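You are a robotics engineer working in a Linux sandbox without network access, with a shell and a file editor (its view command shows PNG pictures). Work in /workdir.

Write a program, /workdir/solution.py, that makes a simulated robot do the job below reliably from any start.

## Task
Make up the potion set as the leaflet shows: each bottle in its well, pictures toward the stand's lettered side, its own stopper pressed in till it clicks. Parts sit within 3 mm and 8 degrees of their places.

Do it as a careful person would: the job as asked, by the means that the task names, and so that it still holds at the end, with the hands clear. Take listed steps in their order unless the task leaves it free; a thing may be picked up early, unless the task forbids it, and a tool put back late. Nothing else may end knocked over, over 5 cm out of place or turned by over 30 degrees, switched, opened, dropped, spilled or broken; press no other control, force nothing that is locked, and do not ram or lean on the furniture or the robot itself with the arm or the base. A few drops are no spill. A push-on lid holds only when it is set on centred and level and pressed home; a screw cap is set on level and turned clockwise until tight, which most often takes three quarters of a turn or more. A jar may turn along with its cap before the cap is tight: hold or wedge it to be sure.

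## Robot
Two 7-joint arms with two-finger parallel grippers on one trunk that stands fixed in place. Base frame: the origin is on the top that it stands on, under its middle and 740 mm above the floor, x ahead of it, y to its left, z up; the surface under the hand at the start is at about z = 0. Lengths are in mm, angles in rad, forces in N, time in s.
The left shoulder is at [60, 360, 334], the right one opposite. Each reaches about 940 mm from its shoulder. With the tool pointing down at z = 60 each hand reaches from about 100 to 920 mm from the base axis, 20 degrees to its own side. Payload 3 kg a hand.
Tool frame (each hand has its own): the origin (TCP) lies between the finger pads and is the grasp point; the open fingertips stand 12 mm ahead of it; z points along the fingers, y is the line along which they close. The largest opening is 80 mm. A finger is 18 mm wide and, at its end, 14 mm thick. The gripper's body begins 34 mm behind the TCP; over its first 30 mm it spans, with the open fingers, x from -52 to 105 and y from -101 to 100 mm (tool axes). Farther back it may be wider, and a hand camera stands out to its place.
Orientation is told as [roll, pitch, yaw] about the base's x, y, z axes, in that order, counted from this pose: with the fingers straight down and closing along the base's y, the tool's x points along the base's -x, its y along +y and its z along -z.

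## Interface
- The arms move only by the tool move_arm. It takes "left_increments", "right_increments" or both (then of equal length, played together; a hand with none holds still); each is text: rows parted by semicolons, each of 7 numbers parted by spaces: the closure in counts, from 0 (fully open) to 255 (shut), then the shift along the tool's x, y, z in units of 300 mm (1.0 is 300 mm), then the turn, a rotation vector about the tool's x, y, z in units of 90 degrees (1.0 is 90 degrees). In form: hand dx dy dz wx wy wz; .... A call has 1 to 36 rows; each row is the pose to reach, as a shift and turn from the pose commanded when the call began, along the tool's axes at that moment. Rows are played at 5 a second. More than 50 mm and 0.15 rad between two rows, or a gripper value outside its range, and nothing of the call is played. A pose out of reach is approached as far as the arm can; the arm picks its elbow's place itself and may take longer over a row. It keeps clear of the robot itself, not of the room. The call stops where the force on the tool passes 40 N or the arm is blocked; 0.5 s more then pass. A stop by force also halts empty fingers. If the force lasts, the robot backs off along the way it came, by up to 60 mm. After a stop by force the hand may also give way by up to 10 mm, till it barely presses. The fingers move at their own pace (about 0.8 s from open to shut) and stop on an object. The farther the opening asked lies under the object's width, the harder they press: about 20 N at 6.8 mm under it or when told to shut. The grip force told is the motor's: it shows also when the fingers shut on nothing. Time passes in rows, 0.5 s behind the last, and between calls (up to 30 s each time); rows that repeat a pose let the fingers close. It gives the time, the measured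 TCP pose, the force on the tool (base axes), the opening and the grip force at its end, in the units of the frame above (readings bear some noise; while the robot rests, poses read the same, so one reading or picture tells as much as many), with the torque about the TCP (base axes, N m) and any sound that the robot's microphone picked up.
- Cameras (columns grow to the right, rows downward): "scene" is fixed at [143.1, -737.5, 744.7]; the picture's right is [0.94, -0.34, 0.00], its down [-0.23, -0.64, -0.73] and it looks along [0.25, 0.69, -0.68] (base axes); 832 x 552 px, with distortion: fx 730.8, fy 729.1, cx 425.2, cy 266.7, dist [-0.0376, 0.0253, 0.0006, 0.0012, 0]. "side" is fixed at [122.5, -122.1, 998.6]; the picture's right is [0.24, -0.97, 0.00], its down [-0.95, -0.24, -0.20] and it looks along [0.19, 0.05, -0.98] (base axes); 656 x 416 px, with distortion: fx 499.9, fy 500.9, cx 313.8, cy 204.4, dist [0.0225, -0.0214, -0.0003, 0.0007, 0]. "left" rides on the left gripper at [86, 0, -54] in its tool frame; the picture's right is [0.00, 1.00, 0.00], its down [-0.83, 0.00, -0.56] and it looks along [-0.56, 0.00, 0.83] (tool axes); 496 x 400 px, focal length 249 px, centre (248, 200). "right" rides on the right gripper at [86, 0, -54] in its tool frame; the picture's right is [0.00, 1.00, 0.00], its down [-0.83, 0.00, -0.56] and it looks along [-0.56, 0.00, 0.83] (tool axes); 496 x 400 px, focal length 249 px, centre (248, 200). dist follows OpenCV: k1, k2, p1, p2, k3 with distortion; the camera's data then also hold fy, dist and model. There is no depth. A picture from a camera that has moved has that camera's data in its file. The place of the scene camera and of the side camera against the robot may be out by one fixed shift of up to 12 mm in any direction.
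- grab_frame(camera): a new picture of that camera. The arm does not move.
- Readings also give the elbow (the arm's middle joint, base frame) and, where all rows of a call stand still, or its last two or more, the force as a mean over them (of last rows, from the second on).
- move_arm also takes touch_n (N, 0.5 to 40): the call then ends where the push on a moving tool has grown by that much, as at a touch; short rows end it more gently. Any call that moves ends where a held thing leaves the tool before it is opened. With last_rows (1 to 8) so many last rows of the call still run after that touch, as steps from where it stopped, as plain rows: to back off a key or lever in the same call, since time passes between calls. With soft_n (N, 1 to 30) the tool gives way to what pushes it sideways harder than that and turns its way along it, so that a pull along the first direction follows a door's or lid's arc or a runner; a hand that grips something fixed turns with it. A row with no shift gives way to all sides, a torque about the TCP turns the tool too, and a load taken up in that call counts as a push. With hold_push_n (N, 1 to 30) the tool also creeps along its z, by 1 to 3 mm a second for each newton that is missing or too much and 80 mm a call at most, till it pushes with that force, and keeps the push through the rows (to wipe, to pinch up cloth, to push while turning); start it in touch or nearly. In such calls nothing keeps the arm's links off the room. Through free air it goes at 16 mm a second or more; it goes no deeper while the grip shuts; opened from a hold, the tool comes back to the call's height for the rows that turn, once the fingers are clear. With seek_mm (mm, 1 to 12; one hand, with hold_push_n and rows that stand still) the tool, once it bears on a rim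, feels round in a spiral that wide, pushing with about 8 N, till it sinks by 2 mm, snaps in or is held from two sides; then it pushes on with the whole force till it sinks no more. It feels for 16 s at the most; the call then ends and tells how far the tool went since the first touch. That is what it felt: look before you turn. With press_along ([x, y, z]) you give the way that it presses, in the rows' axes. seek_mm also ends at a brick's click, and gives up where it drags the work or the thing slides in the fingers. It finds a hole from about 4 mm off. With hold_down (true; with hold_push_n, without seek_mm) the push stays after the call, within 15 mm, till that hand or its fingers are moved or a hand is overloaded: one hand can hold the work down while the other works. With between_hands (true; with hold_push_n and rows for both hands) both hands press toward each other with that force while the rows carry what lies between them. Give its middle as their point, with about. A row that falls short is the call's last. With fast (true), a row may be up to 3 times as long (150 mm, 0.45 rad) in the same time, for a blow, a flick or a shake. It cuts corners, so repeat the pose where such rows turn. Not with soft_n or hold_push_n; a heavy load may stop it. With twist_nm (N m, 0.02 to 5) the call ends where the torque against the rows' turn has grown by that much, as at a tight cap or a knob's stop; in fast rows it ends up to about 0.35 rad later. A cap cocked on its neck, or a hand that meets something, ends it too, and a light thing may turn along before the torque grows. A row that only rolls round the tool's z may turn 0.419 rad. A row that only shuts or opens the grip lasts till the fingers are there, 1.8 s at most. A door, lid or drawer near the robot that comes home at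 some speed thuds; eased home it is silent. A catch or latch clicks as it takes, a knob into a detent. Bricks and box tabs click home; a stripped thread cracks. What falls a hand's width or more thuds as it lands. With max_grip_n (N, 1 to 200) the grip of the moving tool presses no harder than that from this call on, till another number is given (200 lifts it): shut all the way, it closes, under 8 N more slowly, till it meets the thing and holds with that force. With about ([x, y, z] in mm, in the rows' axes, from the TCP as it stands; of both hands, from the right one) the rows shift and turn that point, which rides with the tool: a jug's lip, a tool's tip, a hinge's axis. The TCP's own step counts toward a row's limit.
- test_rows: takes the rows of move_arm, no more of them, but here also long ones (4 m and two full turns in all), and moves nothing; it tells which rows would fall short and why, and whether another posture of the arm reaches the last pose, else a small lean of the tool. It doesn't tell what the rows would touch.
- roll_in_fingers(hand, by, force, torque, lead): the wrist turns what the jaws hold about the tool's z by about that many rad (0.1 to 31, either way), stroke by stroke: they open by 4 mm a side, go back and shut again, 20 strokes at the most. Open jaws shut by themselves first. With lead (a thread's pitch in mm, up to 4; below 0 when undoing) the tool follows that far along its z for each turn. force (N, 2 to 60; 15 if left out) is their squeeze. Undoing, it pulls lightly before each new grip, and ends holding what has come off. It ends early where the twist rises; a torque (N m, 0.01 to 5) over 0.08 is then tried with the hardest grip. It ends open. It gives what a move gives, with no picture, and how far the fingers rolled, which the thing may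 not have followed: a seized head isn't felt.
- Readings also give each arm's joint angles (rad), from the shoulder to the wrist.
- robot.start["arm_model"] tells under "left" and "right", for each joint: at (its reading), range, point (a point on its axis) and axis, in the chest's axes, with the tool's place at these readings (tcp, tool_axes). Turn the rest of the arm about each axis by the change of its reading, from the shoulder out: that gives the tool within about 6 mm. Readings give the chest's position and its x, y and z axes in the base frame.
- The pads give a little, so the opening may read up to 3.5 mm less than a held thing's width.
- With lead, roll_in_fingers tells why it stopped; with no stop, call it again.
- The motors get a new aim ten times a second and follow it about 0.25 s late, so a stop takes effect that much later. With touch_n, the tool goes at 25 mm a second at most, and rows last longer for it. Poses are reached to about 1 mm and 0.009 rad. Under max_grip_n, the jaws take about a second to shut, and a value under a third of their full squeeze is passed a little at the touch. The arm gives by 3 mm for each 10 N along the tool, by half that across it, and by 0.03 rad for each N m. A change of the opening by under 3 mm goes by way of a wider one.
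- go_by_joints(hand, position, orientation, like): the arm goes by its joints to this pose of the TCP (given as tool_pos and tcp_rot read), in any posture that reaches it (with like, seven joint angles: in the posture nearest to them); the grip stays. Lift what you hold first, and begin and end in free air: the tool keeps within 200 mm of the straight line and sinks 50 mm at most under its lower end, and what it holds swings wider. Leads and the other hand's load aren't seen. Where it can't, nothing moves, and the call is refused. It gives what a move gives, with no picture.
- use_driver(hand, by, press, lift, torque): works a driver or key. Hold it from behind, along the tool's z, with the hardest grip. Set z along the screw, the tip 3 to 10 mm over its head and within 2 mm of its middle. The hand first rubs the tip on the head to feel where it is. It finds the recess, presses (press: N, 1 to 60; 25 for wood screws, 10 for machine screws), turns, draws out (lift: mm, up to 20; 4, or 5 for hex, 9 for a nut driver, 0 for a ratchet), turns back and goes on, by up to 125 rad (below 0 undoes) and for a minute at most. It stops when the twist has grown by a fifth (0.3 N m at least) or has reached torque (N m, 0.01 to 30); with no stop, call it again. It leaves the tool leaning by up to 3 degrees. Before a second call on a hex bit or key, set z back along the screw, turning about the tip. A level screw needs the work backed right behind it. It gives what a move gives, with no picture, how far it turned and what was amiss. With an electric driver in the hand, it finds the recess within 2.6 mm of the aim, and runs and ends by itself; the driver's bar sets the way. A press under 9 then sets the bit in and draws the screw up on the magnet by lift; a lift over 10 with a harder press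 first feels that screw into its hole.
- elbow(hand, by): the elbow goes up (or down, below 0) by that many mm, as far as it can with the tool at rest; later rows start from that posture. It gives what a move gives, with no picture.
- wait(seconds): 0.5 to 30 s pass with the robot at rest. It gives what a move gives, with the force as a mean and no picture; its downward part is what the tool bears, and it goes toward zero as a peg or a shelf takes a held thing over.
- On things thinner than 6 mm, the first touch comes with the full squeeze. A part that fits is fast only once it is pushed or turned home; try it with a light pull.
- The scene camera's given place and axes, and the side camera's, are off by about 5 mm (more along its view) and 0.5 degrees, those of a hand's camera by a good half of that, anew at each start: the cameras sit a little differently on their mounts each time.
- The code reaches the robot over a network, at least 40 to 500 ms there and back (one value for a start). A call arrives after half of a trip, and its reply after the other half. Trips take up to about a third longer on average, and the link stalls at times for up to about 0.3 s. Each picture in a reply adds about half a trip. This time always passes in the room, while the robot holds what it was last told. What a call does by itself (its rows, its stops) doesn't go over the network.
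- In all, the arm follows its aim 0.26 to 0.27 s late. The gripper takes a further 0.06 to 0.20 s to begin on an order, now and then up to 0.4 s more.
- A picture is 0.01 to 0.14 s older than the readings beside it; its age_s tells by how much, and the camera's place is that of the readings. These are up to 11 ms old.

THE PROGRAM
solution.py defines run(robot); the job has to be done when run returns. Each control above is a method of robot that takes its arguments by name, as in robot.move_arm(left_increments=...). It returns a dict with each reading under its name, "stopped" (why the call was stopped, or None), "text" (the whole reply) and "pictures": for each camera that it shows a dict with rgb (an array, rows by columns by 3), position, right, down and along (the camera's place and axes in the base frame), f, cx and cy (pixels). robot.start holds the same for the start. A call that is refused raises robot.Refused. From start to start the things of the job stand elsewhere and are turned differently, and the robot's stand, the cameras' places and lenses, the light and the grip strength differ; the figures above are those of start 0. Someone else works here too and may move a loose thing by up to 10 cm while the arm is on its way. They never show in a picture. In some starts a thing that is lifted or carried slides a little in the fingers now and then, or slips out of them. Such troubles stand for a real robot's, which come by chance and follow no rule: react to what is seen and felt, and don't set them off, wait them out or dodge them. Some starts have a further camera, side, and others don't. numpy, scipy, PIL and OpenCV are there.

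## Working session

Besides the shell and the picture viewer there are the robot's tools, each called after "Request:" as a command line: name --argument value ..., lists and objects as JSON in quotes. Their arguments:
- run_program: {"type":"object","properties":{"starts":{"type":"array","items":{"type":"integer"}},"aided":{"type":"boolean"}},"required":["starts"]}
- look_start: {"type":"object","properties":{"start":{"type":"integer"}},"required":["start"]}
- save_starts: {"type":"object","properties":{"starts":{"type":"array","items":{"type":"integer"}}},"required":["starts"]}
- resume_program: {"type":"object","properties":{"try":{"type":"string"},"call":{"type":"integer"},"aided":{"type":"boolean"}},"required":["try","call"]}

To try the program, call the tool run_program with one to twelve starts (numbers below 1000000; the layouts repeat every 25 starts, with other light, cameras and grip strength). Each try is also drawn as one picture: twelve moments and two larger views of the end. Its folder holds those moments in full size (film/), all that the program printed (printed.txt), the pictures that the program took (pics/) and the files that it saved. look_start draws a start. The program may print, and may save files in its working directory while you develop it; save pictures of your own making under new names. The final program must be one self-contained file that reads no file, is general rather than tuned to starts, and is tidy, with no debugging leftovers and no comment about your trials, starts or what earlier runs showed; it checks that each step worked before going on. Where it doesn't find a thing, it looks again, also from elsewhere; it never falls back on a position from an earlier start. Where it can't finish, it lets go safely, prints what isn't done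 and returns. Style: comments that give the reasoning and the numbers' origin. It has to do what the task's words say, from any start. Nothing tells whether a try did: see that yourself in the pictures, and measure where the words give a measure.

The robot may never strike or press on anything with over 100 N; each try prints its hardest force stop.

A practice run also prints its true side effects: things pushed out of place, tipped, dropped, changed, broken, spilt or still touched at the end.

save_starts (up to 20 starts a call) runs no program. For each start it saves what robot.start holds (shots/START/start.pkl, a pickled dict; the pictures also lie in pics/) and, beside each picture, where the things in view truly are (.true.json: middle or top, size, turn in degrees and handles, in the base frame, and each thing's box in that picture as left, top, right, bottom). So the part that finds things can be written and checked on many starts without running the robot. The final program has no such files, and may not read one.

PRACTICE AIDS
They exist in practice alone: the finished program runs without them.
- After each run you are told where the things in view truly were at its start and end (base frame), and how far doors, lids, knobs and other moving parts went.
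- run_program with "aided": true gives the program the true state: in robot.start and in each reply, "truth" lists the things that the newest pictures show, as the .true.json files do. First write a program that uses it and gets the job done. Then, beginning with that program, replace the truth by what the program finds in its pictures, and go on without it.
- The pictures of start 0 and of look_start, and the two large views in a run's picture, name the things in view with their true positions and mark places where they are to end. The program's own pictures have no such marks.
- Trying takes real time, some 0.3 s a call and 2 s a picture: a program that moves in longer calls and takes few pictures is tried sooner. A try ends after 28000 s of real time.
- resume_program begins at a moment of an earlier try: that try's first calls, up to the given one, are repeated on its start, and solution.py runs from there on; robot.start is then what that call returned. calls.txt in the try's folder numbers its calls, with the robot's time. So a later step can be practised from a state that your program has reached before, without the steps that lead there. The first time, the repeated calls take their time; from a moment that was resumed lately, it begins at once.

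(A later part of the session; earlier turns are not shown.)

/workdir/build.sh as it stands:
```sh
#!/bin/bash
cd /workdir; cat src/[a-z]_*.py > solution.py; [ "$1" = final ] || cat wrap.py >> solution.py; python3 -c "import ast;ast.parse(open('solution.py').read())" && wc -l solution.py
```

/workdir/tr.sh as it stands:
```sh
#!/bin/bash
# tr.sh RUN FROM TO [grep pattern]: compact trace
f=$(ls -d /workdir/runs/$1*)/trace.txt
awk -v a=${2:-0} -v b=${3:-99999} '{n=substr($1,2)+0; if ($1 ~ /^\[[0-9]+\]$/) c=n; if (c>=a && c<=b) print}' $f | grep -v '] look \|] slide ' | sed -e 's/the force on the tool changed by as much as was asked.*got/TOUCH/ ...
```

```bash
cd /workdir && grep -n -i "stopped" runs/035_start3010/trace.txt | grep -v TOUCH | cut -c1-420; W=200 ./tr.sh 035_start3010 296 326 'move|approach|in_hand|search'
```

```text
118:[321]   move left 8 {'touch_n': 4.0} t 491.5 [210.4, 16.5, 19.2] [-0.002, 0.18, -1.548] F [0.3, -0.9, 1.0] w 38.0 30.3 elb 606 j3 0.159 ['stops so far: 1, the hardest at 48 N', "stopped in row 8 (left hand): the force on the tool changed by as much as was asked; the commanded pose now lies on the row's line, as far along as the tool got"]
172:[364]   move right 8 {'touch_n': 4.0} t 566.8 [187.4, 56.0, 19.2] [0.003, 0.173, 2.625] F [0.2, 0.5, 0.1] w 19.4 33.2 elb 588 j3 0.162 ['stops so far: 1, the hardest at 48 N', "stopped in row 8 (right hand): the force on the tool changed by as much as was asked; the commanded pose now lies on the row's line, as far along as the tool got"]
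222:[401]   move right 7 {'touch_n': 4.0} t 628.0 [369.5, 98.8, 44.5] [0.007, -0.7, 2.089] F [-0.1, -1.0, 0.4] w 36.0 32.8 elb 394 j3 1.031 ['stops so far: 1, the hardest at 48 N', "stopped in row 6 (right hand): the force on the tool changed by as much as was asked; the commanded pose now lies on the row's line, as far along as the tool got"]
283:[442]   move right 16 {'touch_n': 4.0} t 688.3 [366.5, -13.3, 58.7] [-0.03, 0.007, 1.59] F [0.0, -1.3, 1.6] w 30.9 33.0 elb 603 j3 -0.232 ['stops so far: 1, the hardest at 48 N', "stopped in row 15 (right hand): the force on the tool changed by as much as was asked; the commanded pose now lies on the row's line, as far along as the tool got"]
369:[505]   move left 16 {'touch_n': 4.0} t 775.6 [368.6, -71.6, 48.0] [-0.005, 0.513, -1.31] F [-0.2, 0.1, 0.1] w 31.3 32.5 elb 535 j3 -0.014 ['stops so far: 1, the hardest at 48 N', "stopped in row 16 (left hand): the force on the tool changed by as much as was asked; the commanded pose now lies on the row's line, as far along as the tool got"]
434:[543]   move right 16 {'touch_n': 4.0} t 832.5 [368.2, -127.8, 58.9] [0.01, 0.379, -1.564] F [0.6, 0.4, 0.7] w 24.2 32.8 elb 623 j3 0.045 ['stops so far: 1, the hardest at 48 N', "stopped in row 15 (right hand): the force on the tool changed by as much as was asked; the commanded pose now lies on the row's line, as far along as the tool got"]
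498:[579]   move left 15 {'touch_n': 4.0} t 882.2 [370.6, -183.1, 47.2] [-0.004, 0.352, -1.555] F [-0.7, 0.8, 1.1] w 29.4 32.9 elb 494 j3 0.169 ['stops so far: 1, the hardest at 48 N', "stopped in row 14 (left hand): the force on the tool changed by as much as was asked; the commanded pose now lies on the row's line, as far along as the tool got"]
556:[609]   move left 12 {'touch_n': 4.0} t 921.8 [366.1, -13.0, 88.3] [0.003, -0.004, -0.511] F [0.2, -0.2, 0.9] w 19.1 32.8 elb 613 j3 -0.049 ['heard: snap', 'stops so far: 1, the hardest at 48 N', "stopped in row 12 (left hand): the force on the tool changed by as much as was asked; the commanded pose now lies on the row's line, as far along as the tool got"]
602:[634]   move left 12 {'touch_n': 4.0} t 959.1 [368.4, -70.3, 99.3] [-0.003, 0.175, -2.077] F [-0.5, -0.3, 0.2] w 24.1 33.0 elb 598 j3 0.038 ['heard: snap', 'stops so far: 1, the hardest at 48 N', "stopped in row 11 (left hand): the force on the tool changed by as much as was asked; the commanded pose now lies on the row's line, as far along as the tool got"]
648:[659]   move left 11 {'touch_n': 4.0} t 992.3 [369.5, -126.0, 92.8] [-0.002, 0.172, -2.086] F [-0.1, -0.5, -0.1] w 21.1 33.0 elb 573 j3 0.065 ['heard: snap', 'stops so far: 1, the hardest at 48 N', "stopped in row 10 (left hand): the force on the tool changed by as much as was asked; the commanded pose now lies on the row's line, as far along as the tool got"]
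694:[684]   move left 11 {'touch_n': 4.0} t 1032.1 [371.5, -182.4, 95.1] [0.0, -0.173, 2.108] F [-0.4, -0.3, 0.3] w 23.4 32.9 elb 535 j3 0.356 ['heard: snap', 'stops so far: 1, the hardest at 48 N', "stopped in row 11 (left hand): the force on the tool changed by as much as was asked; the commanded pose now lies on the row's line, as far along as the tool got"]
[296] search_part six-sided bottle [336.13 160.52 16. ] yaw 12.8 tilt 90.3 score 0.51
[296] search_propped six-sided bottle None score 0.00
[299] move right 16 {} t 461.8 [360.3, -110.1, 241.7] [0.0, -0.002, 0.698] F [-0.5, -0.5, 0.5] w 80.3 0.0 ['stops so far: 1, the hardest at 48 N']
[305] move left 15 {} t 472.2 [331.3, 170.4, 73.0] [0.005, 0.174, -1.833] F [0.6, -0.1, 0.1] w 57.9 0.1 ['stops so far: 1, the hardest at 48 N']
[305] approach six-sided bottle left cost 44.2 final False width 48.0 height 12 lean 60 goal [222.5 8.35 16.59] yaw 30.0 tilt 90.0
[307] move left 2 T t 473.5 [329.5, 172.1, 66.4] [0.002, 0.171, -1.819] F [-0.2, 0.1, 0.4] w 57.9 0.0 ['stops so far: 1, the hardest at 48 N']
[309] move left 9 T t 476.2 [328.8, 171.4, 34.3] [-0.005, 0.176, -1.82] F [0.7, 0.4, -0.4] w 57.9 0.0 ['stops so far: 1, the hardest at 48 N']
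[311] move left 4 T t 477.8 [329.1, 171.2, 18.9] [0.001, 0.171, -1.829] F [-0.2, 0.7, 0.1] w 57.9 0.1 ['stops so far: 1, the hardest at 48 N']
[313] move left 2 {} t 479.8 [329.1, 171.3, 18.9] [0.001, 0.171, -1.829] F [0.9, 0.1, -0.4] w 38.6 32.6 ['stops so far: 1, the hardest at 48 N']
[314] move left 6 {} t 481.7 [329.1, 171.5, 54.7] [0.001, 0.171, -1.829] F [-0.5, -0.3, 0.2] w 38.6 32.9 ['stops so far: 1, the hardest at 48 N']
[315] in_hand belief [-8.57 9.33 1.56] yaw 83.0 tilt 80.9 TRUE-belief mid(base) [1.83 5.98 0.48] {'yaw': 1.0, 'tilt': 90} moved 0.0
[318] move left 20 {} t 487.3 [214.0, 16.0, 45.7] [-0.002, 0.18, -1.548] F [1.3, -0.8, 0.2] w 38.0 30.1 ['stops so far: 1, the hardest at 48 N']
[319] in_hand belief [-8.57 9.33 1.56] yaw 83.0 tilt 80.9 TRUE-belief mid(base) [0.17 7.71 0.65] {'yaw': 15.0, 'tilt': 89} moved 0.0
[320] move left 5 T t 489.3 [211.3, 16.6, 26.5] [-0.002, 0.181, -1.548] F [1.0, -0.1, -0.5] w 38.0 31.0 ['stops so far: 1, the hardest at 48 N']
[321] move left 8 T t 491.5 [210.4, 16.5, 19.2] [-0.002, 0.18, -1.548] F [0.3, -0.9, 1.0] w 38.0 30.3 ['stops so far: 1, the hardest at 48 N', "stopped in row 8 (left hand): TOUCH"]
[322] move left 2 {} t 492.7 [210.4, 16.5, 19.2] [-0.002, 0.181, -1.548] F [-0.5, 0.3, 0.5] w 57.7 0.2 ['stops so far: 1, the hardest at 48 N']
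[323] move left 6 {} t 494.6 [211.4, 17.2, 74.9] [-0.002, 0.18, -1.548] F [1.1, -0.2, -0.4] w 57.7 0.1 ['stops so far: 1, the hardest at 48 N']
[326] move left 9 {} t 497.6 [239.8, 39.1, 177.1] [-0.006, 0.122, -1.391] F [-0.5, 0.6, -0.6] w 57.7 0.0 ['stops so far: 1, the hardest at 48 N']
```

```bash
cd /workdir && head -12 runs/035_start3010/trace.txt | cut -c1-260; sed -n 140,160p runs/035_start3010/calls.txt | cut -c1-200; grep -n "stops so far" -m1 runs/035_start3010/trace.txt | cut -c1-200; W=200 ./tr.sh 032_start3010 145 156 '.'
```

```text
[201] == bring six-sided bottle {'aside': False}
[201] >> find six-sided bottle
[204]   move right 28 {} t 283.9 [212.0, -78.2, 156.3] [0.0, -0.361, -2.794] F [0.2, -0.1, -0.3] w 80.3 0.1 elb 657 j3 -0.583 ['stops so far: 1, the hardest at 48 N']
[205] look right tool [212.4  -78.67 156.09] cam-reading [ 0.4  -0.47 -0.21]
[208]   move right 11 {} t 287.6 [116.1, -98.2, 156.6] [-0.003, -0.367, -1.745] F [0.4, -0.3, 0.6] w 80.3 0.0 elb 660 j3 -0.429 ['stops so far: 1, the hardest at 48 N']
[209] look right tool [116.48 -98.69 156.65] cam-reading [ 0.38 -0.49  0.05]
[209] search_part six-sided bottle [ 264.67 -143.45   15.96] yaw -179.6 tilt 90.2 score 0.06
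[209] search_propped six-sided bottle None score 0.00
[212]   move right 30 {} t 296.8 [360.0, -110.3, 240.2] [0.005, 0.0, 0.705] F [-0.2, -0.1, 0.6] w 80.3 0.0 elb 659 j3 -0.019 ['stops so far: 1, the hardest at 48 N']
[213]   joints [ 0.62 -0.34  0.07  2.69  0.03  0.79 -0.03] [0.661, -0.342, 0.035, 2.695, 0.017, 0.789, -0.017] t 297.8 None
[214]   joints [-0.31 -0.88  0.03  2.19  0.03  1.83 -1.09] [-0.278, -0.88, 0.014, 2.19, 0.014, 1.831, -1.063] t 300.1 None
[215]   joints [ 0.62 -0.34  0.08  2.69  0.04  0.79 -0.03] [0.628, -0.339, 0.07, 2.693, 0.031, 0.789, -0.03] t 302.5 None
140 197.1 s grab_frame
141 199.4 s move_arm
142 199.5 s grab_frame
143 201.1 s move_arm
144 201.2 s grab_frame
145 202.5 s move_arm
146 203.8 s move_arm
147 203.9 s grab_frame
148 204.6 s test_rows
149 204.7 s test_rows
150 210.0 s move_arm
151 210.7 s move_arm
152 211.0 s test_rows
153 211.1 s test_rows
154 214.5 s move_arm
155 217.8 s go_by_joints
156 218.0 s test_rows
157 218.1 s test_rows
158 220.3 s move_arm
159 220.4 s grab_frame
160 220.7 s test_rows
3:[204]   move right 28 {} t 283.9 [212.0, -78.2, 156.3] [0.0, -0.361, -2.794] F [0.2, -0.1, -0.3] w 80.3 0.1 elb 657 j3 -0.583 ['stops so far: 1, the hardest at 48 N']
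[145] move left 2 {} t 204.2 [102.7, -212.3, 44.1] [-0.002, -0.352, -2.433] F [1.5, -0.1, 0.2] w 31.5 32.9 
[146] move left 3 {} t 205.4 [103.2, -212.9, 64.9] [-0.002, -0.352, -2.433] F [-0.3, 0.3, -1.1] w 31.5 32.3 
[147] in_hand belief [15.05 0. 41.79] yaw 61.5 tilt 160.0 TRUE-belief mid(base) [-0.61 0.14 0.52] {'yaw': -20.0, 'tilt': 0} moved 0.0
[147] >> place six-sided bottle 
[150] move left 23 {} t 208.9 [166.6, -185.2, 155.6] [0.007, -0.347, -2.658] F [2.7, 0.9, -0.1] w 0.0 23.1 ['stopped in row 10 (left hand): the held thing left the tool; the commanded pose is now the 
[150] SETBACK the six-sided bottle slipped from the fingers
[150] >> back_off
[151] move left 1 {} t 209.8 [163.6, -186.3, 156.2] [0.007, -0.351, -2.66] F [0.7, 0.2, 0.2] w 0.0 23.9 
[151] >> survey
[154] move left 17 {} t 214.1 [360.2, 111.7, 240.4] [0.0, -0.001, -0.702] F [0.2, -0.1, -0.4] w 0.0 22.9 
[155] joints [ 0.62 -0.34 0.08 2.69 0.04 0.79 -0.03] [0.628, -0.34, 0.07, 2.695, 0.033, 0.789, -0.028] t 218.8 None
```

View /workdir/runs/035_start3010/film.png

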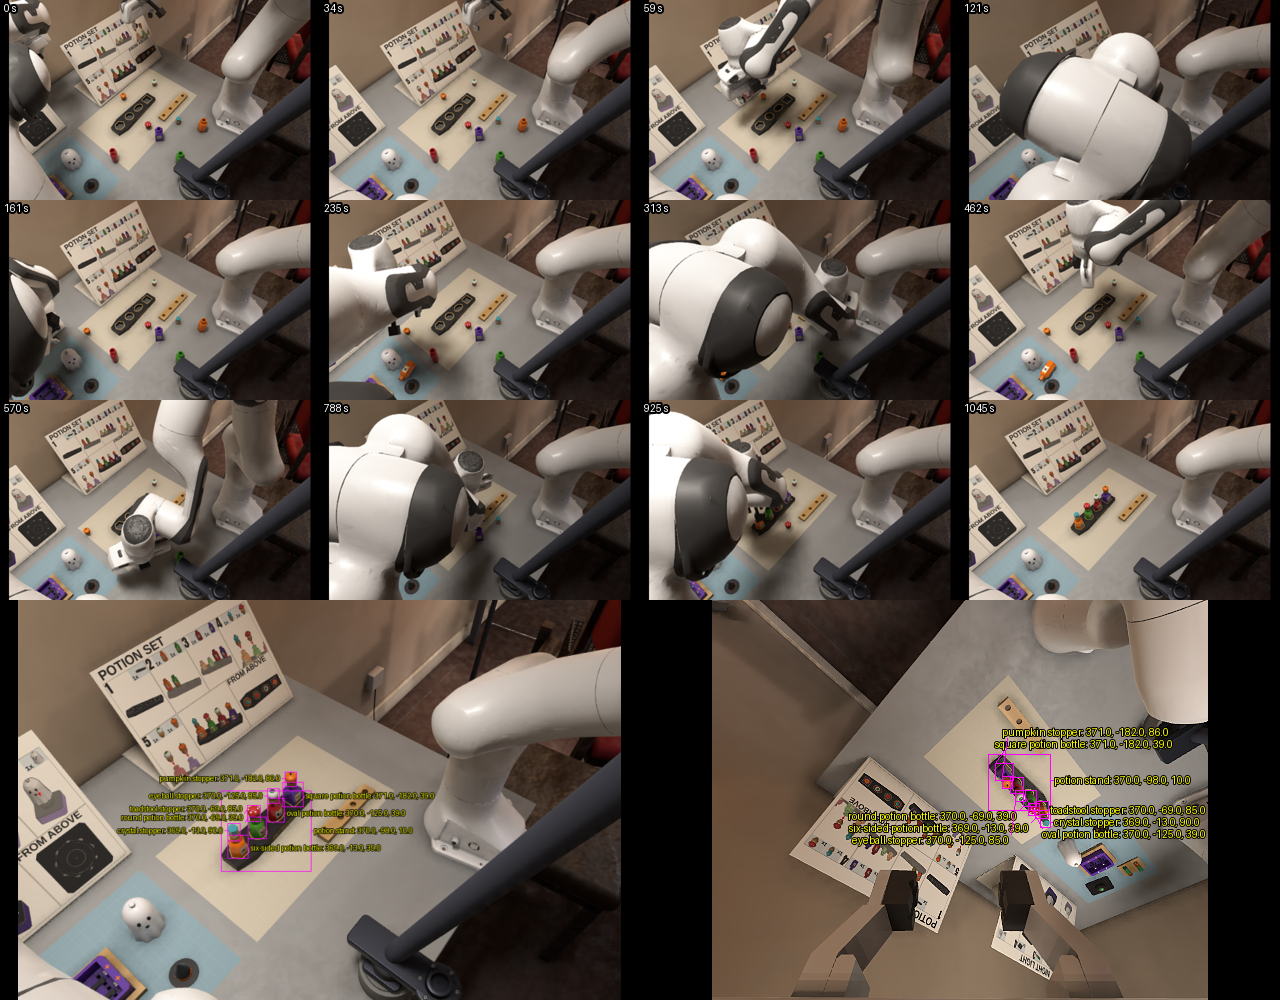

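```bash
cd /workdir && ./build.sh final && awk 'length>120{print FILENAME": "FNR}' solution.py; grep -n -i -E "trial|\bruns?\b|\bstarts?\b [0-9]|earlier|debug|truth|aided|TODO|open\(|pickle|practice" solution.py | cut -c1-170; sed -n 1,96p solution.py
```

```text
2170 solution.py
1268:    but where there is room, the way runs and ends higher by as much as it can slide down between the
1377:        for earlier in KINDS[:KINDS.index(kind)]:
1378:            if earlier not in later.seated:
1379:                later.at[earlier] = later.home(earlier)
1380:                later.seated.add(earlier)
1689:        """A move must have run to its end, with the part still in the hand."""
2123:            if kind is not self.next_part():  # the survey has shown that an earlier step is undone
2166:def run(robot):
"""Make up the potion set: four bottles into their wells, then a stopper into each.

Everything is measured with the two hand cameras, whose poses the robot gives to
0.1 mm.  Lengths are in mm, angles in rad, forces in N; a pose is a 4 x 4 matrix.
"""
import re
from contextlib import suppress
from copy import copy
from dataclasses import dataclass, field, replace
from functools import lru_cache
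from itertools import combinations, pairwise, product
from operator import itemgetter

import cv2
import numpy as np
from scipy import ndimage
from scipy.optimize import least_squares
from scipy.spatial import cKDTree
from scipy.spatial.transform import Rotation

TURN = 2 * np.pi
YAWS = np.arange(12) * TURN / 12
UP = np.array([0.0, 0.0, 1.0])
rad = np.radians
score_of = itemgetter(0)  # for pairs of a score and what it is for


# ------------------------------------------------------------------ geometry

def frame(axes=np.eye(3), origin=(0, 0, 0)):
    pose = np.eye(4)
    pose[:3, :3], pose[:3, 3] = axes, origin
    return pose


def shift(x, y, z):
    return frame(origin=(x, y, z))


def spin(axis, angle):
    return frame(Rotation.from_euler(axis, angle).as_matrix())


def nudge(six):
    """The pose of a shift (first three numbers) and a rotation vector (last three)."""
    return frame(Rotation.from_rotvec(six[3:]).as_matrix(), six[:3])


def turn_between(a, b):
    """Rotation vector from pose a to pose b, in a's axes."""
    return Rotation.from_matrix(a[:3, :3].T @ b[:3, :3]).as_rotvec()


def inverse(pose):
    return frame(pose[:3, :3].T, -pose[:3, :3].T @ pose[:3, 3])


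def step_between(a, b):
    """The shift and the rotation vector from pose a to pose b, in a's axes."""
    return np.r_[(inverse(a) @ b)[:3, 3], turn_between(a, b)]


def apply(pose, points):
    return np.asarray(points, float) @ pose[:3, :3].T + pose[:3, 3]


def apply_each(poses, points):
    return points @ poses[:, :3, :3].transpose(0, 2, 1) + poses[:, None, :3, 3]


def length(vectors):
    return np.linalg.norm(vectors, axis=-1)


def unit(vectors):
    return vectors / np.maximum(length(vectors), 1e-9)[..., None]


def wrap(angle):
    return (angle + np.pi) % TURN - np.pi


def heading(vector):
    return np.arctan2(vector[1], vector[0])


def tilt_of(pose):
    return np.arccos(np.clip(pose[2, 2], -1, 1))


def lattice(*ranges):
    """All points of a grid, given as one array of values for each coordinate."""
    return np.stack(np.meshgrid(*ranges, indexing='ij'), -1).reshape(-1, len(ranges))


# -------------------------------------------------------------------- shapes
```

```bash
cd /workdir && cp solution.py final_v1.py && md5sum solution.py
```

```text
0de0d8d32d7e5969fb4c392c3566187c  solution.py
```

Request:
run_program --starts '[5024,5001,5003,5005,5007,5009,5011,5013,5015,5017,5019,5021]'

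```text
start 5024: the program ran to its end; ended at 496 s after 317 calls; force stops 0; side effects: none; picture: runs/036_start5024/film.png
truly, at the start (base frame, mm): potion stand middle [393.0, -96.0, 10.0], turned -132.0 degrees; round potion bottle middle [531.0, 118.0, 35.0], turned -36.0 degrees; square potion bottle middle [226.0, -16.0, 35.0], turned -43.0 degrees; six-sided potion bottle middle [384.0, 49.0, 35.0], turned 65.0 degrees; oval potion bottle middle [460.0, -310.0, 35.0], turned -31.0 degrees; toadstool stopper middle [322.0, -284.0, 20.0], turned 54.0 degrees; pumpkin stopper middle [160.0, 8.0, 21.0], turned 6.0 degrees; crystal stopper middle [345.0, 102.0, 25.0], turned 142.0 degrees; eyeball stopper middle [454.0, -258.0, 20.0], turned 9.0 degrees; leaflet middle [674.0, -97.0, 133.0], turned -89.0 degrees; ghost shade middle [396.0, 253.0, 48.0], turned -100.0 degrees; leaflet middle [645.0, 383.0, 133.0], turned -90.0 degrees; witch hat middle [281.0, 268.0, 23.0], turned -90.0 degrees
truly, at the end (base frame, mm): potion stand middle [394.0, -96.0, 10.0], turned -131.0 degrees; round potion bottle middle [412.0, -75.0, 39.0], turned -131.0 degrees; square potion bottle middle [339.0, -159.0, 39.0], turned -131.0 degrees; six-sided potion bottle middle [450.0, -32.0, 39.0], turned -131.0 degrees; oval potion bottle middle [375.0, -117.0, 39.0], turned -132.0 degrees; toadstool stopper middle [412.0, -75.0, 85.0], turned 55.0 degrees; pumpkin stopper middle [339.0, -159.0, 86.0], turned -36.0 degrees; crystal stopper middle [450.0, -32.0, 90.0], turned 138.0 degrees; eyeball stopper middle [375.0, -117.0, 85.0], turned 12.0 degrees
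The potion set is made up.

start 5001: the program ran to its end; ended at 661 s after 425 calls; force stops 0; side effects: none; picture: runs/036_start5001/film.png
truly, at the start (base frame, mm): potion stand middle [267.0, -316.0, 10.0], turned -28.0 degrees; round potion bottle middle [110.0, -9.0, 35.0], turned 94.0 degrees; square potion bottle middle [313.0, -40.0, 35.0], turned 151.0 degrees; six-sided potion bottle middle [126.0, 67.0, 35.0], turned -153.0 degrees; oval potion bottle middle [287.0, 23.0, 35.0], turned 33.0 degrees; toadstool stopper middle [279.0, 136.0, 20.0], turned 109.0 degrees; pumpkin stopper middle [380.0, 69.0, 21.0], turned -92.0 degrees; crystal stopper middle [196.0, 103.0, 25.0], turned -170.0 degrees; eyeball stopper middle [366.0, -28.0, 20.0], turned -177.0 degrees; leaflet middle [592.0, -86.0, 133.0], turned -82.0 degrees; ghost shade middle [346.0, 303.0, 48.0], turned -100.0 degrees; leaflet middle [595.0, 433.0, 133.0], turned -90.0 degrees
truly, at the end (base frame, mm): potion stand middle [267.0, -317.0, 10.0], turned -27.0 degrees; round potion bottle middle [242.0, -305.0, 39.0], turned -27.0 degrees; square potion bottle middle [341.0, -355.0, 39.0], turned -27.0 degrees; six-sided potion bottle middle [193.0, -278.0, 39.0], turned -27.0 degrees; oval potion bottle middle [292.0, -330.0, 39.0], turned -27.0 degrees; toadstool stopper middle [242.0, -305.0, 85.0], turned 127.0 degrees; pumpkin stopper middle [341.0, -355.0, 86.0], turned -89.0 degrees; crystal stopper middle [193.0, -278.0, 90.0], turned -88.0 degrees; eyeball stopper middle [292.0, -330.0, 85.0], turned -175.0 degrees
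The potion set is made up.

start 5003: the program ran to its end; ended at 505 s after 327 calls; force stops 0; side effects: none; picture: runs/036_start5003/film.png
truly, at the start (base frame, mm): potion stand middle [418.0, -168.0, 10.0], turned -3.0 degrees; round potion bottle middle [451.0, 60.0, 35.0], turned -121.0 degrees; square potion bottle middle [322.0, -68.0, 35.0], turned 17.0 degrees; six-sided potion bottle middle [289.0, 29.0, 35.0], turned 14.0 degrees; oval potion bottle middle [485.0, 131.0, 35.0], turned 172.0 degrees; toadstool stopper middle [262.0, -85.0, 20.0], turned -117.0 degrees; pumpkin stopper middle [470.0, -41.0, 21.0], turned 96.0 degrees; crystal stopper middle [322.0, -305.0, 25.0], turned -126.0 degrees; eyeball stopper middle [404.0, -77.0, 20.0], turned -172.0 degrees; leaflet middle [662.0, -115.0, 133.0], turned -87.0 degrees; ghost shade middle [396.0, 253.0, 48.0], turned -100.0 degrees; leaflet middle [645.0, 383.0, 133.0], turned -90.0 degrees; witch hat middle [281.0, 268.0, 23.0], turned -90.0 degrees; night light base middle [361.0, 383.0, 15.0], turned -90.0 degrees
truly, at the end (base frame, mm): potion stand middle [419.0, -168.0, 10.0], turned -3.0 degrees; round potion bottle middle [391.0, -167.0, 39.0], turned -4.0 degrees; square potion bottle middle [503.0, -172.0, 39.0], turned -3.0 degrees; six-sided potion bottle middle [335.0, -164.0, 39.0], turned -3.0 degrees; oval potion bottle middle [447.0, -170.0, 39.0], turned -2.0 degrees; toadstool stopper middle [391.0, -167.0, 85.0], turned -166.0 degrees; pumpkin stopper middle [503.0, -172.0, 86.0], turned 92.0 degrees; crystal stopper middle [335.0, -164.0, 90.0], turned -122.0 degrees; eyeball stopper middle [447.0, -170.0, 85.0], turned 169.0 degrees
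The potion set is made up.

start 5005: the program ran to its end; ended at 641 s after 422 calls; force stops 0; side effects: none; picture: runs/036_start5005/film.png
truly, at the start (base frame, mm): potion stand middle [282.0, -100.0, 10.0], turned -72.0 degrees; round potion bottle middle [173.0, -80.0, 35.0], turned -2.0 degrees; square potion bottle middle [366.0, 85.0, 35.0], turned -1.0 degrees; six-sided potion bottle middle [133.0, -150.0, 35.0], turned -171.0 degrees; oval potion bottle middle [286.0, -355.0, 35.0], turned -154.0 degrees; toadstool stopper middle [389.0, -47.0, 20.0], turned -71.0 degrees; pumpkin stopper middle [318.0, 124.0, 21.0], turned 179.0 degrees; crystal stopper middle [382.0, -135.0, 25.0], turned 62.0 degrees; eyeball stopper middle [158.0, 32.0, 20.0], turned -51.0 degrees; leaflet middle [595.0, 383.0, 133.0], turned -90.0 degrees; leaflet middle [613.0, -162.0, 133.0], turned -85.0 degrees; ghost shade middle [346.0, 253.0, 48.0], turned -100.0 degrees; night light base middle [311.0, 383.0, 15.0], turned -90.0 degrees
truly, at the end (base frame, mm): potion stand middle [279.0, -102.0, 10.0], turned -71.0 degrees; round potion bottle middle [270.0, -76.0, 39.0], turned -72.0 degrees; square potion bottle middle [306.0, -182.0, 39.0], turned -71.0 degrees; six-sided potion bottle middle [252.0, -23.0, 39.0], turned -72.0 degrees; oval potion bottle middle [288.0, -129.0, 39.0], turned -70.0 degrees; toadstool stopper middle [270.0, -76.0, 85.0], turned -84.0 degrees; pumpkin stopper middle [306.0, -182.0, 86.0], turned -178.0 degrees; crystal stopper middle [252.0, -23.0, 90.0], turned 80.0 degrees; eyeball stopper middle [288.0, -129.0, 85.0], turned -62.0 degrees
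Setback: the oval bottle slipped from the fingers.
Setback: the oval bottle slid in the fingers.
The potion set is made up.

start 5007: the program ran to its end; ended at 571 s after 360 calls; force stops 0; side effects: none; picture: runs/036_start5007/film.png
truly, at the start (base frame, mm): potion stand middle [287.0, -55.0, 10.0], turned -85.0 degrees; round potion bottle middle [459.0, 190.0, 35.0], turned -30.0 degrees; square potion bottle middle [167.0, 23.0, 35.0], turned 138.0 degrees; six-sided potion bottle middle [116.0, 122.0, 35.0], turned 4.0 degrees; oval potion bottle middle [147.0, -248.0, 35.0], turned -101.0 degrees; toadstool stopper middle [362.0, -23.0, 20.0], turned 123.0 degrees; pumpkin stopper middle [358.0, 188.0, 21.0], turned -149.0 degrees; crystal stopper middle [146.0, -107.0, 25.0], turned -150.0 degrees; eyeball stopper middle [101.0, -60.0, 20.0], turned 108.0 degrees; leaflet middle [566.0, -148.0, 133.0], turned -84.0 degrees; leaflet middle [595.0, 433.0, 133.0], turned -90.0 degrees; ghost shade middle [346.0, 303.0, 48.0], turned -100.0 degrees
truly, at the end (base frame, mm): potion stand middle [288.0, -57.0, 10.0], turned -87.0 degrees; round potion bottle middle [286.0, -29.0, 39.0], turned -86.0 degrees; square potion bottle middle [293.0, -140.0, 39.0], turned -87.0 degrees; six-sided potion bottle middle [283.0, 27.0, 39.0], turned -85.0 degrees; oval potion bottle middle [289.0, -85.0, 39.0], turned -86.0 degrees; toadstool stopper middle [286.0, -29.0, 85.0], turned 67.0 degrees; pumpkin stopper middle [293.0, -140.0, 86.0], turned -161.0 degrees; crystal stopper middle [283.0, 27.0, 90.0], turned -142.0 degrees; eyeball stopper middle [289.0, -85.0, 85.0], turned 99.0 degrees
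The potion set is made up.

start 5009: the program ran to its end; ended at 667 s after 424 calls; force stops 0; side effects: none; picture: runs/036_start5009/film.png
truly, at the start (base frame, mm): potion stand middle [304.0, -236.0, 10.0], turned 117.0 degrees; round potion bottle middle [383.0, 120.0, 35.0], turned -20.0 degrees; square potion bottle middle [231.0, 18.0, 35.0], turned 43.0 degrees; six-sided potion bottle middle [178.0, 173.0, 35.0], turned -11.0 degrees; oval potion bottle middle [385.0, 48.0, 35.0], turned 161.0 degrees; toadstool stopper middle [117.0, 0.0, 20.0], turned -122.0 degrees; pumpkin stopper middle [315.0, -76.0, 21.0], turned -10.0 degrees; crystal stopper middle [306.0, -15.0, 25.0], turned 87.0 degrees; eyeball stopper middle [67.0, -165.0, 20.0], turned 156.0 degrees; leaflet middle [562.0, -45.0, 133.0], turned -91.0 degrees; ghost shade middle [296.0, 303.0, 48.0], turned -100.0 degrees; leaflet middle [545.0, 433.0, 133.0], turned -90.0 degrees
truly, at the end (base frame, mm): potion stand middle [304.0, -236.0, 10.0], turned 118.0 degrees; round potion bottle middle [318.0, -261.0, 39.0], turned 119.0 degrees; square potion bottle middle [265.0, -162.0, 39.0], turned 118.0 degrees; six-sided potion bottle middle [344.0, -310.0, 39.0], turned 118.0 degrees; oval potion bottle middle [291.0, -212.0, 39.0], turned 119.0 degrees; toadstool stopper middle [318.0, -261.0, 85.0], turned -63.0 degrees; pumpkin stopper middle [265.0, -162.0, 86.0], turned -12.0 degrees; crystal stopper middle [344.0, -310.0, 90.0], turned 88.0 degrees; eyeball stopper middle [291.0, -212.0, 85.0], turned -71.0 degrees
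Setback: the round bottle slipped from the fingers.
The potion set is made up.

start 5011: the program ran to its end; ended at 1652 s after 980 calls; force stops 0; side effects: none; picture: runs/036_start5011/film.png
truly, at the start (base frame, mm): potion stand middle [436.0, -158.0, 10.0], turned 90.0 degrees; round potion bottle middle [376.0, -1.0, 35.0], turned -99.0 degrees; square potion bottle middle [235.0, 159.0, 35.0], turned 158.0 degrees; six-sided potion bottle middle [344.0, -279.0, 35.0], turned -79.0 degrees; oval potion bottle middle [340.0, -59.0, 35.0], turned 159.0 degrees; toadstool stopper middle [294.0, -179.0, 20.0], turned 21.0 degrees; pumpkin stopper middle [246.0, 99.0, 21.0], turned 34.0 degrees; crystal stopper middle [347.0, -148.0, 25.0], turned 122.0 degrees; eyeball stopper middle [466.0, 54.0, 20.0], turned 166.0 degrees; leaflet middle [645.0, 383.0, 133.0], turned -90.0 degrees; leaflet middle [637.0, -178.0, 133.0], turned -83.0 degrees; ghost shade middle [396.0, 253.0, 48.0], turned -100.0 degrees; night light base middle [361.0, 383.0, 15.0], turned -90.0 degrees; witch hat middle [281.0, 268.0, 23.0], turned -90.0 degrees
truly, at the end (base frame, mm): potion stand middle [436.0, -156.0, 10.0], turned 90.0 degrees; round potion bottle middle [436.0, -184.0, 39.0], turned 89.0 degrees; square potion bottle middle [437.0, -72.0, 39.0], turned 90.0 degrees; six-sided potion bottle middle [436.0, -240.0, 39.0], turned 90.0 degrees; oval potion bottle middle [437.0, -129.0, 39.0], turned 90.0 degrees; toadstool stopper middle [436.0, -184.0, 85.0], turned 80.0 degrees; pumpkin stopper middle [437.0, -72.0, 86.0], turned 0.0 degrees; crystal stopper middle [436.0, -240.0, 90.0], turned 118.0 degrees; eyeball stopper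 middle [437.0, -129.0, 85.0], turned -177.0 degrees
Setback: the oval bottle slipped from the fingers.
Setback: the square bottle slipped from the fingers.
Setback: the square bottle is not to be seen.
Setback: the square bottle is not to be seen.
Setback: the square bottle is not to be seen.
Setback: the square bottle is not to be seen.
Setback: the square bottle is not to be seen.
Setback: the square bottle is not to be seen.
The potion set is made up.

start 5013: the program ran to its end; ended at 552 s after 325 calls; force stops 0; side effects: none; picture: runs/036_start5013/film.png
truly, at the start (base frame, mm): potion stand middle [318.0, -344.0, 10.0], turned 168.0 degrees; round potion bottle middle [297.0, 126.0, 35.0], turned 129.0 degrees; square potion bottle middle [356.0, -152.0, 35.0], turned -125.0 degrees; six-sided potion bottle middle [421.0, -24.0, 35.0], turned -77.0 degrees; oval potion bottle middle [319.0, 10.0, 35.0], turned 110.0 degrees; toadstool stopper middle [116.0, -163.0, 20.0], turned -91.0 degrees; pumpkin stopper middle [357.0, -251.0, 21.0], turned 27.0 degrees; crystal stopper middle [226.0, -74.0, 25.0], turned -36.0 degrees; eyeball stopper middle [212.0, 160.0, 20.0], turned -145.0 degrees; leaflet middle [633.0, -64.0, 133.0], turned -97.0 degrees
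truly, at the end (base frame, mm): potion stand middle [320.0, -346.0, 10.0], turned 169.0 degrees; round potion bottle middle [347.0, -351.0, 39.0], turned 169.0 degrees; square potion bottle middle [238.0, -329.0, 39.0], turned 168.0 degrees; six-sided potion bottle middle [402.0, -363.0, 39.0], turned 169.0 degrees; oval potion bottle middle [292.0, -340.0, 39.0], turned 169.0 degrees; toadstool stopper middle [347.0, -351.0, 85.0], turned -87.0 degrees; pumpkin stopper middle [238.0, -329.0, 86.0], turned 1.0 degrees; crystal stopper middle [402.0, -363.0, 90.0], turned -40.0 degrees; eyeball stopper middle [292.0, -340.0, 85.0], turned 8.0 degrees
The potion set is made up.

start 5015: the program ran to its end; ended at 509 s after 352 calls; force stops 0; side effects: none; picture: runs/036_start5015/film.png
truly, at the start (base frame, mm): potion stand middle [415.0, -22.0, 10.0], turned -77.0 degrees; round potion bottle middle [229.0, -20.0, 35.0], turned 13.0 degrees; square potion bottle middle [322.0, 102.0, 35.0], turned 93.0 degrees; six-sided potion bottle middle [146.0, -53.0, 35.0], turned 95.0 degrees; oval potion bottle middle [292.0, -150.0, 35.0], turned 0.0 degrees; toadstool stopper middle [322.0, -324.0, 20.0], turned 158.0 degrees; pumpkin stopper middle [379.0, -269.0, 21.0], turned 134.0 degrees; crystal stopper middle [338.0, -223.0, 25.0], turned -97.0 degrees; eyeball stopper middle [145.0, -126.0, 20.0], turned 124.0 degrees; leaflet middle [673.0, -309.0, 133.0], turned -91.0 degrees; leaflet middle [645.0, 283.0, 133.0], turned -90.0 degrees; ghost shade middle [396.0, 153.0, 48.0], turned -100.0 degrees; night light base middle [361.0, 283.0, 15.0], turned -90.0 degrees; witch hat middle [281.0, 168.0, 23.0], turned -90.0 degrees
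truly, at the end (base frame, mm): potion stand middle [416.0, -23.0, 10.0], turned -77.0 degrees; round potion bottle middle [409.0, 4.0, 39.0], turned -78.0 degrees; square potion bottle middle [434.0, -105.0, 39.0], turned -77.0 degrees; six-sided potion bottle middle [397.0, 59.0, 39.0], turned -77.0 degrees; oval potion bottle middle [422.0, -51.0, 39.0], turned -78.0 degrees; toadstool stopper middle [409.0, 4.0, 85.0], turned 157.0 degrees; pumpkin stopper middle [434.0, -105.0, 86.0], turned 132.0 degrees; crystal stopper middle [397.0, 59.0, 90.0], turned -107.0 degrees; eyeball stopper middle [423.0, -51.0, 85.0], turned 121.0 degrees
The potion set is made up.

start 5017: the program ran to its end; ended at 531 s after 343 calls; force stops 0; side effects: none; picture: runs/036_start5017/film.png
truly, at the start (base frame, mm): potion stand middle [368.0, -78.0, 10.0], turned 20.0 degrees; round potion bottle middle [234.0, 33.0, 35.0], turned 156.0 degrees; square potion bottle middle [111.0, -150.0, 35.0], turned -173.0 degrees; six-sided potion bottle middle [355.0, 78.0, 35.0], turned 62.0 degrees; oval potion bottle middle [334.0, 193.0, 35.0], turned 16.0 degrees; toadstool stopper middle [92.0, 56.0, 20.0], turned 79.0 degrees; pumpkin stopper middle [388.0, -211.0, 21.0], turned -138.0 degrees; crystal stopper middle [325.0, -270.0, 25.0], turned -96.0 degrees; eyeball stopper middle [41.0, -145.0, 20.0], turned -122.0 degrees; leaflet middle [606.0, -123.0, 133.0], turned -91.0 degrees; ghost shade middle [346.0, 303.0, 48.0], turned -100.0 degrees
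truly, at the end (base frame, mm): potion stand middle [367.0, -78.0, 10.0], turned 20.0 degrees; round potion bottle middle [341.0, -88.0, 39.0], turned 20.0 degrees; square potion bottle middle [446.0, -50.0, 39.0], turned 20.0 degrees; six-sided potion bottle middle [288.0, -106.0, 39.0], turned 20.0 degrees; oval potion bottle middle [393.0, -69.0, 39.0], turned 21.0 degrees; toadstool stopper middle [341.0, -88.0, 85.0], turned 81.0 degrees; pumpkin stopper middle [446.0, -50.0, 86.0], turned -135.0 degrees; crystal stopper middle [288.0, -106.0, 90.0], turned -102.0 degrees; eyeball stopper middle [393.0, -69.0, 85.0], turned -149.0 degrees
The potion set is made up.

start 5019: the program ran to its end; ended at 474 s after 333 calls; force stops 0; side effects: none; picture: runs/036_start5019/film.png
truly, at the start (base frame, mm): potion stand middle [366.0, -47.0, 10.0], turned -90.0 degrees; round potion bottle middle [262.0, 194.0, 35.0], turned 135.0 degrees; square potion bottle middle [266.0, 76.0, 35.0], turned 108.0 degrees; six-sided potion bottle middle [102.0, 82.0, 35.0], turned 156.0 degrees; oval potion bottle middle [299.0, 136.0, 35.0], turned -23.0 degrees; toadstool stopper middle [484.0, -25.0, 20.0], turned 8.0 degrees; pumpkin stopper middle [311.0, -202.0, 21.0], turned -88.0 degrees; crystal stopper middle [279.0, -280.0, 25.0], turned 10.0 degrees; eyeball stopper middle [288.0, -4.0, 20.0], turned 52.0 degrees; ghost shade middle [396.0, 303.0, 48.0], turned -100.0 degrees; leaflet middle [632.0, -129.0, 133.0], turned -84.0 degrees; leaflet middle [645.0, 433.0, 133.0], turned -90.0 degrees; witch hat middle [281.0, 318.0, 23.0], turned -90.0 degrees; night light base middle [361.0, 433.0, 15.0], turned -90.0 degrees
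truly, at the end (base frame, mm): potion stand middle [365.0, -49.0, 10.0], turned -90.0 degrees; round potion bottle middle [366.0, -21.0, 39.0], turned -87.0 degrees; square potion bottle middle [366.0, -133.0, 39.0], turned -90.0 degrees; six-sided potion bottle middle [365.0, 36.0, 39.0], turned -90.0 degrees; oval potion bottle middle [365.0, -77.0, 39.0], turned -88.0 degrees; toadstool stopper middle [366.0, -21.0, 85.0], turned 28.0 degrees; pumpkin stopper middle [366.0, -133.0, 86.0], turned -58.0 degrees; crystal stopper middle [365.0, 36.0, 90.0], turned 30.0 degrees; eyeball stopper middle [365.0, -77.0, 85.0], turned 68.0 degrees
The potion set is made up.

start 5021: the program ran to its end; ended at 595 s after 384 calls; force stops 0; side effects: none; picture: runs/036_start5021/film.png
truly, at the start (base frame, mm): potion stand middle [436.0, -201.0, 10.0], turned -111.0 degrees; round potion bottle middle [477.0, -38.0, 35.0], turned -133.0 degrees; square potion bottle middle [308.0, -32.0, 35.0], turned 78.0 degrees; six-sided potion bottle middle [211.0, -209.0, 35.0], turned -95.0 degrees; oval potion bottle middle [478.0, 87.0, 35.0], turned -54.0 degrees; toadstool stopper middle [222.0, -43.0, 20.0], turned 102.0 degrees; pumpkin stopper middle [328.0, 83.0, 21.0], turned -151.0 degrees; crystal stopper middle [274.0, -43.0, 10.0], turned -86.0 degrees; eyeball stopper middle [240.0, -351.0, 20.0], turned 85.0 degrees; leaflet middle [634.0, -89.0, 133.0], turned -90.0 degrees; leaflet middle [645.0, 383.0, 133.0], turned -90.0 degrees; ghost shade middle [396.0, 253.0, 48.0], turned -100.0 degrees
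truly, at the end (base frame, mm): potion stand middle [435.0, -202.0, 10.0], turned -111.0 degrees; round potion bottle middle [445.0, -176.0, 39.0], turned -109.0 degrees; square potion bottle middle [404.0, -281.0, 39.0], turned -111.0 degrees; six-sided potion bottle middle [465.0, -124.0, 39.0], turned -113.0 degrees; oval potion bottle middle [425.0, -228.0, 39.0], turned -112.0 degrees; toadstool stopper middle [445.0, -176.0, 85.0], turned 22.0 degrees; pumpkin stopper middle [404.0, -281.0, 86.0], turned -157.0 degrees; crystal stopper middle [465.0, -124.0, 90.0], turned 103.0 degrees; eyeball stopper middle [425.0, -228.0, 85.0], turned 49.0 degrees
The potion set is made up.
```

View /workdir/runs/036_start5011/film.png

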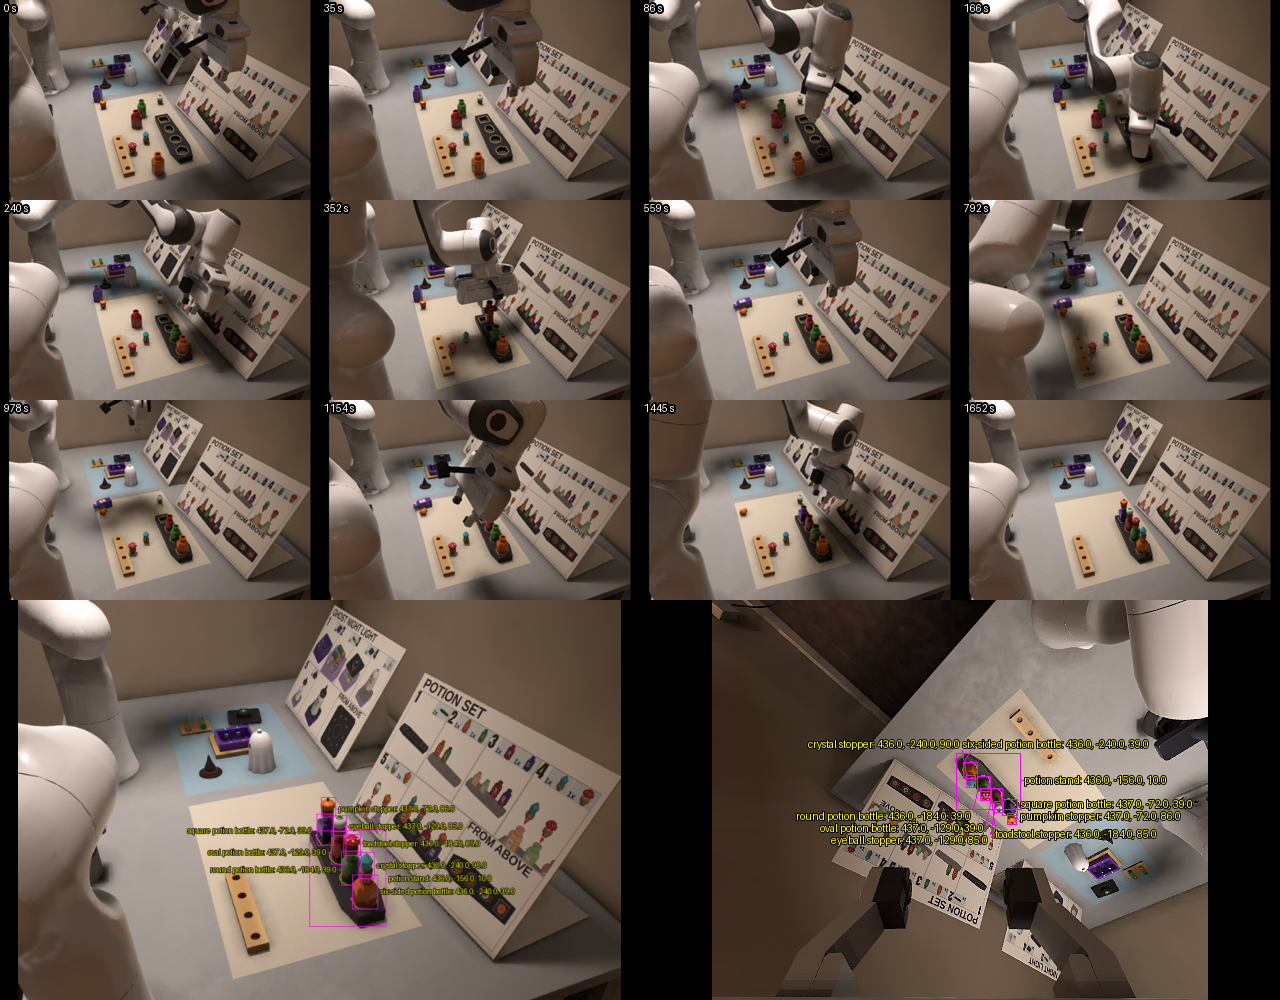

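```bash
cd /workdir/runs/036_start5011 && ls . film && ls pics | wc -l && ls pics | head -8 && ls pics | tail -3 && cat printed.txt && grep -c . calls.txt
```

```text
.:
calls.txt
film
film.png
pics
printed.txt
solution.py

film:
00_0s.png
01_35s.png
02_86s.png
03_166s.png
04_240s.png
05_352s.png
06_559s.png
07_792s.png
08_978s.png
09_1154s.png
10_1445s.png
11_1652s.png
474
000_left.json
000_left.png
000_right.json
000_right.png
000_scene.json
000_scene.png
000_side.json
000_side.png
988_left.png
996_left.json
996_left.png
Setback: the oval bottle slipped from the fingers.
Setback: the square bottle slipped from the fingers.
Setback: the square bottle is not to be seen.
Setback: the square bottle is not to be seen.
Setback: the square bottle is not to be seen.
Setback: the square bottle is not to be seen.
Setback: the square bottle is not to be seen.
Setback: the square bottle is not to be seen.
The potion set is made up.
980
```

```bash
cd /workdir/runs/036_start5011 && grep grab_frame calls.txt | awk '$2>430 && $2<1330{printf "%s:%d ", $1,$2}'; echo; ls pics/*.png | sed 's/pics.//;s/.png//' | awk -F_ '$1>255 && $1<830{printf "%s ", $0}' | cut -c1-900; echo; cat pics/996_left.json | tr -d ' \n' | cut -c1-600; cat /workdir/replay.py | head -30; sed -n '/^class View/,/def project/p' /workdir/src/b_view.py
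```

```text
294:430 298:433 302:436 306:439 310:442 314:475 318:481 322:489 326:497 330:509 334:519 343:534 347:538 351:541 355:543 359:546 369:558 373:561 377:564 381:567 385:570 389:606 393:611 397:619 401:629 405:642 419:667 424:677 428:680 432:683 436:686 440:689 450:701 454:704 458:707 462:710 466:713 470:749 474:754 481:767 485:775 489:786 493:798 498:811 502:814 506:817 510:819 514:823 524:838 528:841 532:844 536:847 540:849 544:882 548:888 552:895 556:906 560:916 570:938 575:951 579:954 583:957 587:959 591:963 601:974 605:978 609:981 613:984 617:986 621:1019 625:1026 629:1033 633:1045 637:1057 641:1068 650:1087 654:1091 658:1094 662:1096 666:1099 676:1111 680:1115 684:1118 688:1120 692:1123 696:1159 700:1165 707:1180 711:1192 715:1203 721:1217 726:1230 730:1233 734:1236 738:1239 742:1242 752:1258 756:1261 760:1264 764:1267 768:1270 772:1303 776:1308 780:1315 784:1325 
257_right 262_right 264_right 266_right 271_right 276_right 280_right 284_right 286_right 288_right 291_right 294_right 302_right 306_right 311_right 315_right 319_right 329_left 333_left 338_left 342_left 346_left 351_left 355_left 359_left 363_left 368_left 372_left 382_left 386_left 390_left 394_left 398_left 408_right 413_right 417_right 421_right 425_right 430_right 434_right 438_right 442_right 447_right 461_left 467_left 471_left 475_left 479_left 483_left 493_right 497_right 501_right 506_right 510_right 515_right 519_right 526_right 530_right 534_right 539_right 544_right 548_right 552_right 556_right 560_right 571_left 575_left 579_left 583_left 587_left 592_left 596_left 600_left 604_left 608_left 619_right 624_right 628_right 632_right 636_right 640_right 650_left 655_left 659_left 663_left 667_left 671_left 675_left 680_left 684_left 688_left 692_left 702_left 706_left 710_l

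{"position":[240.1,139.8,236.6],"right":[0.9078,0.4194,0.004],"down":[0.3706,-0.8065,0.4606],"along":[0.1964,-0.4166,-0.8875],"f":249.2,"cx":248.0,"cy":200.0,"age_s":0.022}
"""Re-run the job offline on a recorded try: python3 replay.py RUN [stop_at_call]; leaves `job`, `LOG`."""
import sys
exec(open('/workdir/dev.py').read())
def unpack(rep):
    rep=dict(rep); rep['pictures']={c:dict(p,rgb=cv2.imdecode(p['rgb'],1)) for c,p in rep['pictures'].items()}; return rep
def load(run):
    d=glob.glob(f'/workdir/runs/{run}*')[0]; return pickle.load(open(d+'/log.pkl','rb'))
class Stop(BaseException): pass
class Fake:
    class Refused(Exception): pass
    def __init__(s,run,stop=None): s.start,s.log=load(run); s.n=0; s.stop=stop or len(s.log)
    def __getattr__(s,name):
        def call(**kw):
            if s.n>=s.stop: raise Stop
            n,k,rep=s.log[s.n]
            if n!=name: print('diverged at',s.n,n,name); raise Stop
            s.n+=1
            if isinstance(rep,str): raise s.Refused(rep)
            return unpack(rep)
        return call
def replay(name,stop=None):
    global job
    old=Job.__init__
    def init(s,r):
        global job; job=s; old(s,r)
    Job.__init__=init
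    f=Fake(name,stop)
    try: run(f)
    except Stop: pass
    Job.__init__=old
class View:
    """One picture of a hand camera."""

    def __init__(self, camera, picture, opening):
        self.camera = camera
        self.raw = np.asarray(picture['rgb'])
        self.focal = picture['f']
        self.centre = np.array([picture['cx'], picture['cy']]) - 0.5  # as an array index
        axes = Rotation.from_matrix(np.array([picture['right'], picture['down'], picture['along']]).T)
        self.given = frame(axes.as_matrix(), picture['position'])
        self.tool = self.given @ inverse(HAND_CAMERA)
        self.clear = np.ones(self.raw.shape[:2], np.uint8)
        self.clear[:2] = self.clear[-14:] = self.clear[:, :2] = self.clear[:, -2:] = 0
        for side in (-1, 1):
            finger = [(x * half, side * (opening / 2 + y), z) for x in (-1, 1)
                      for half, thick, z in ((9, 14, 12), (9, 15, -6), (11, 27, -22), (11, 27, -45))
                      for y in (0, thick)]
            self.paint(self.clear, apply(self.tool, finger), 0, 3 if camera.calibrated else 9)
        for corners in BRACKET:
            self.paint(self.clear, corners, 0, 3)

    @property
    def pose(self):
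        return self.given @ self.camera.mount

    def depth(self, points):
        pose = self.pose
        return (points - pose[:3, 3]) @ pose[:3, 2]

    def project(self, points):
```

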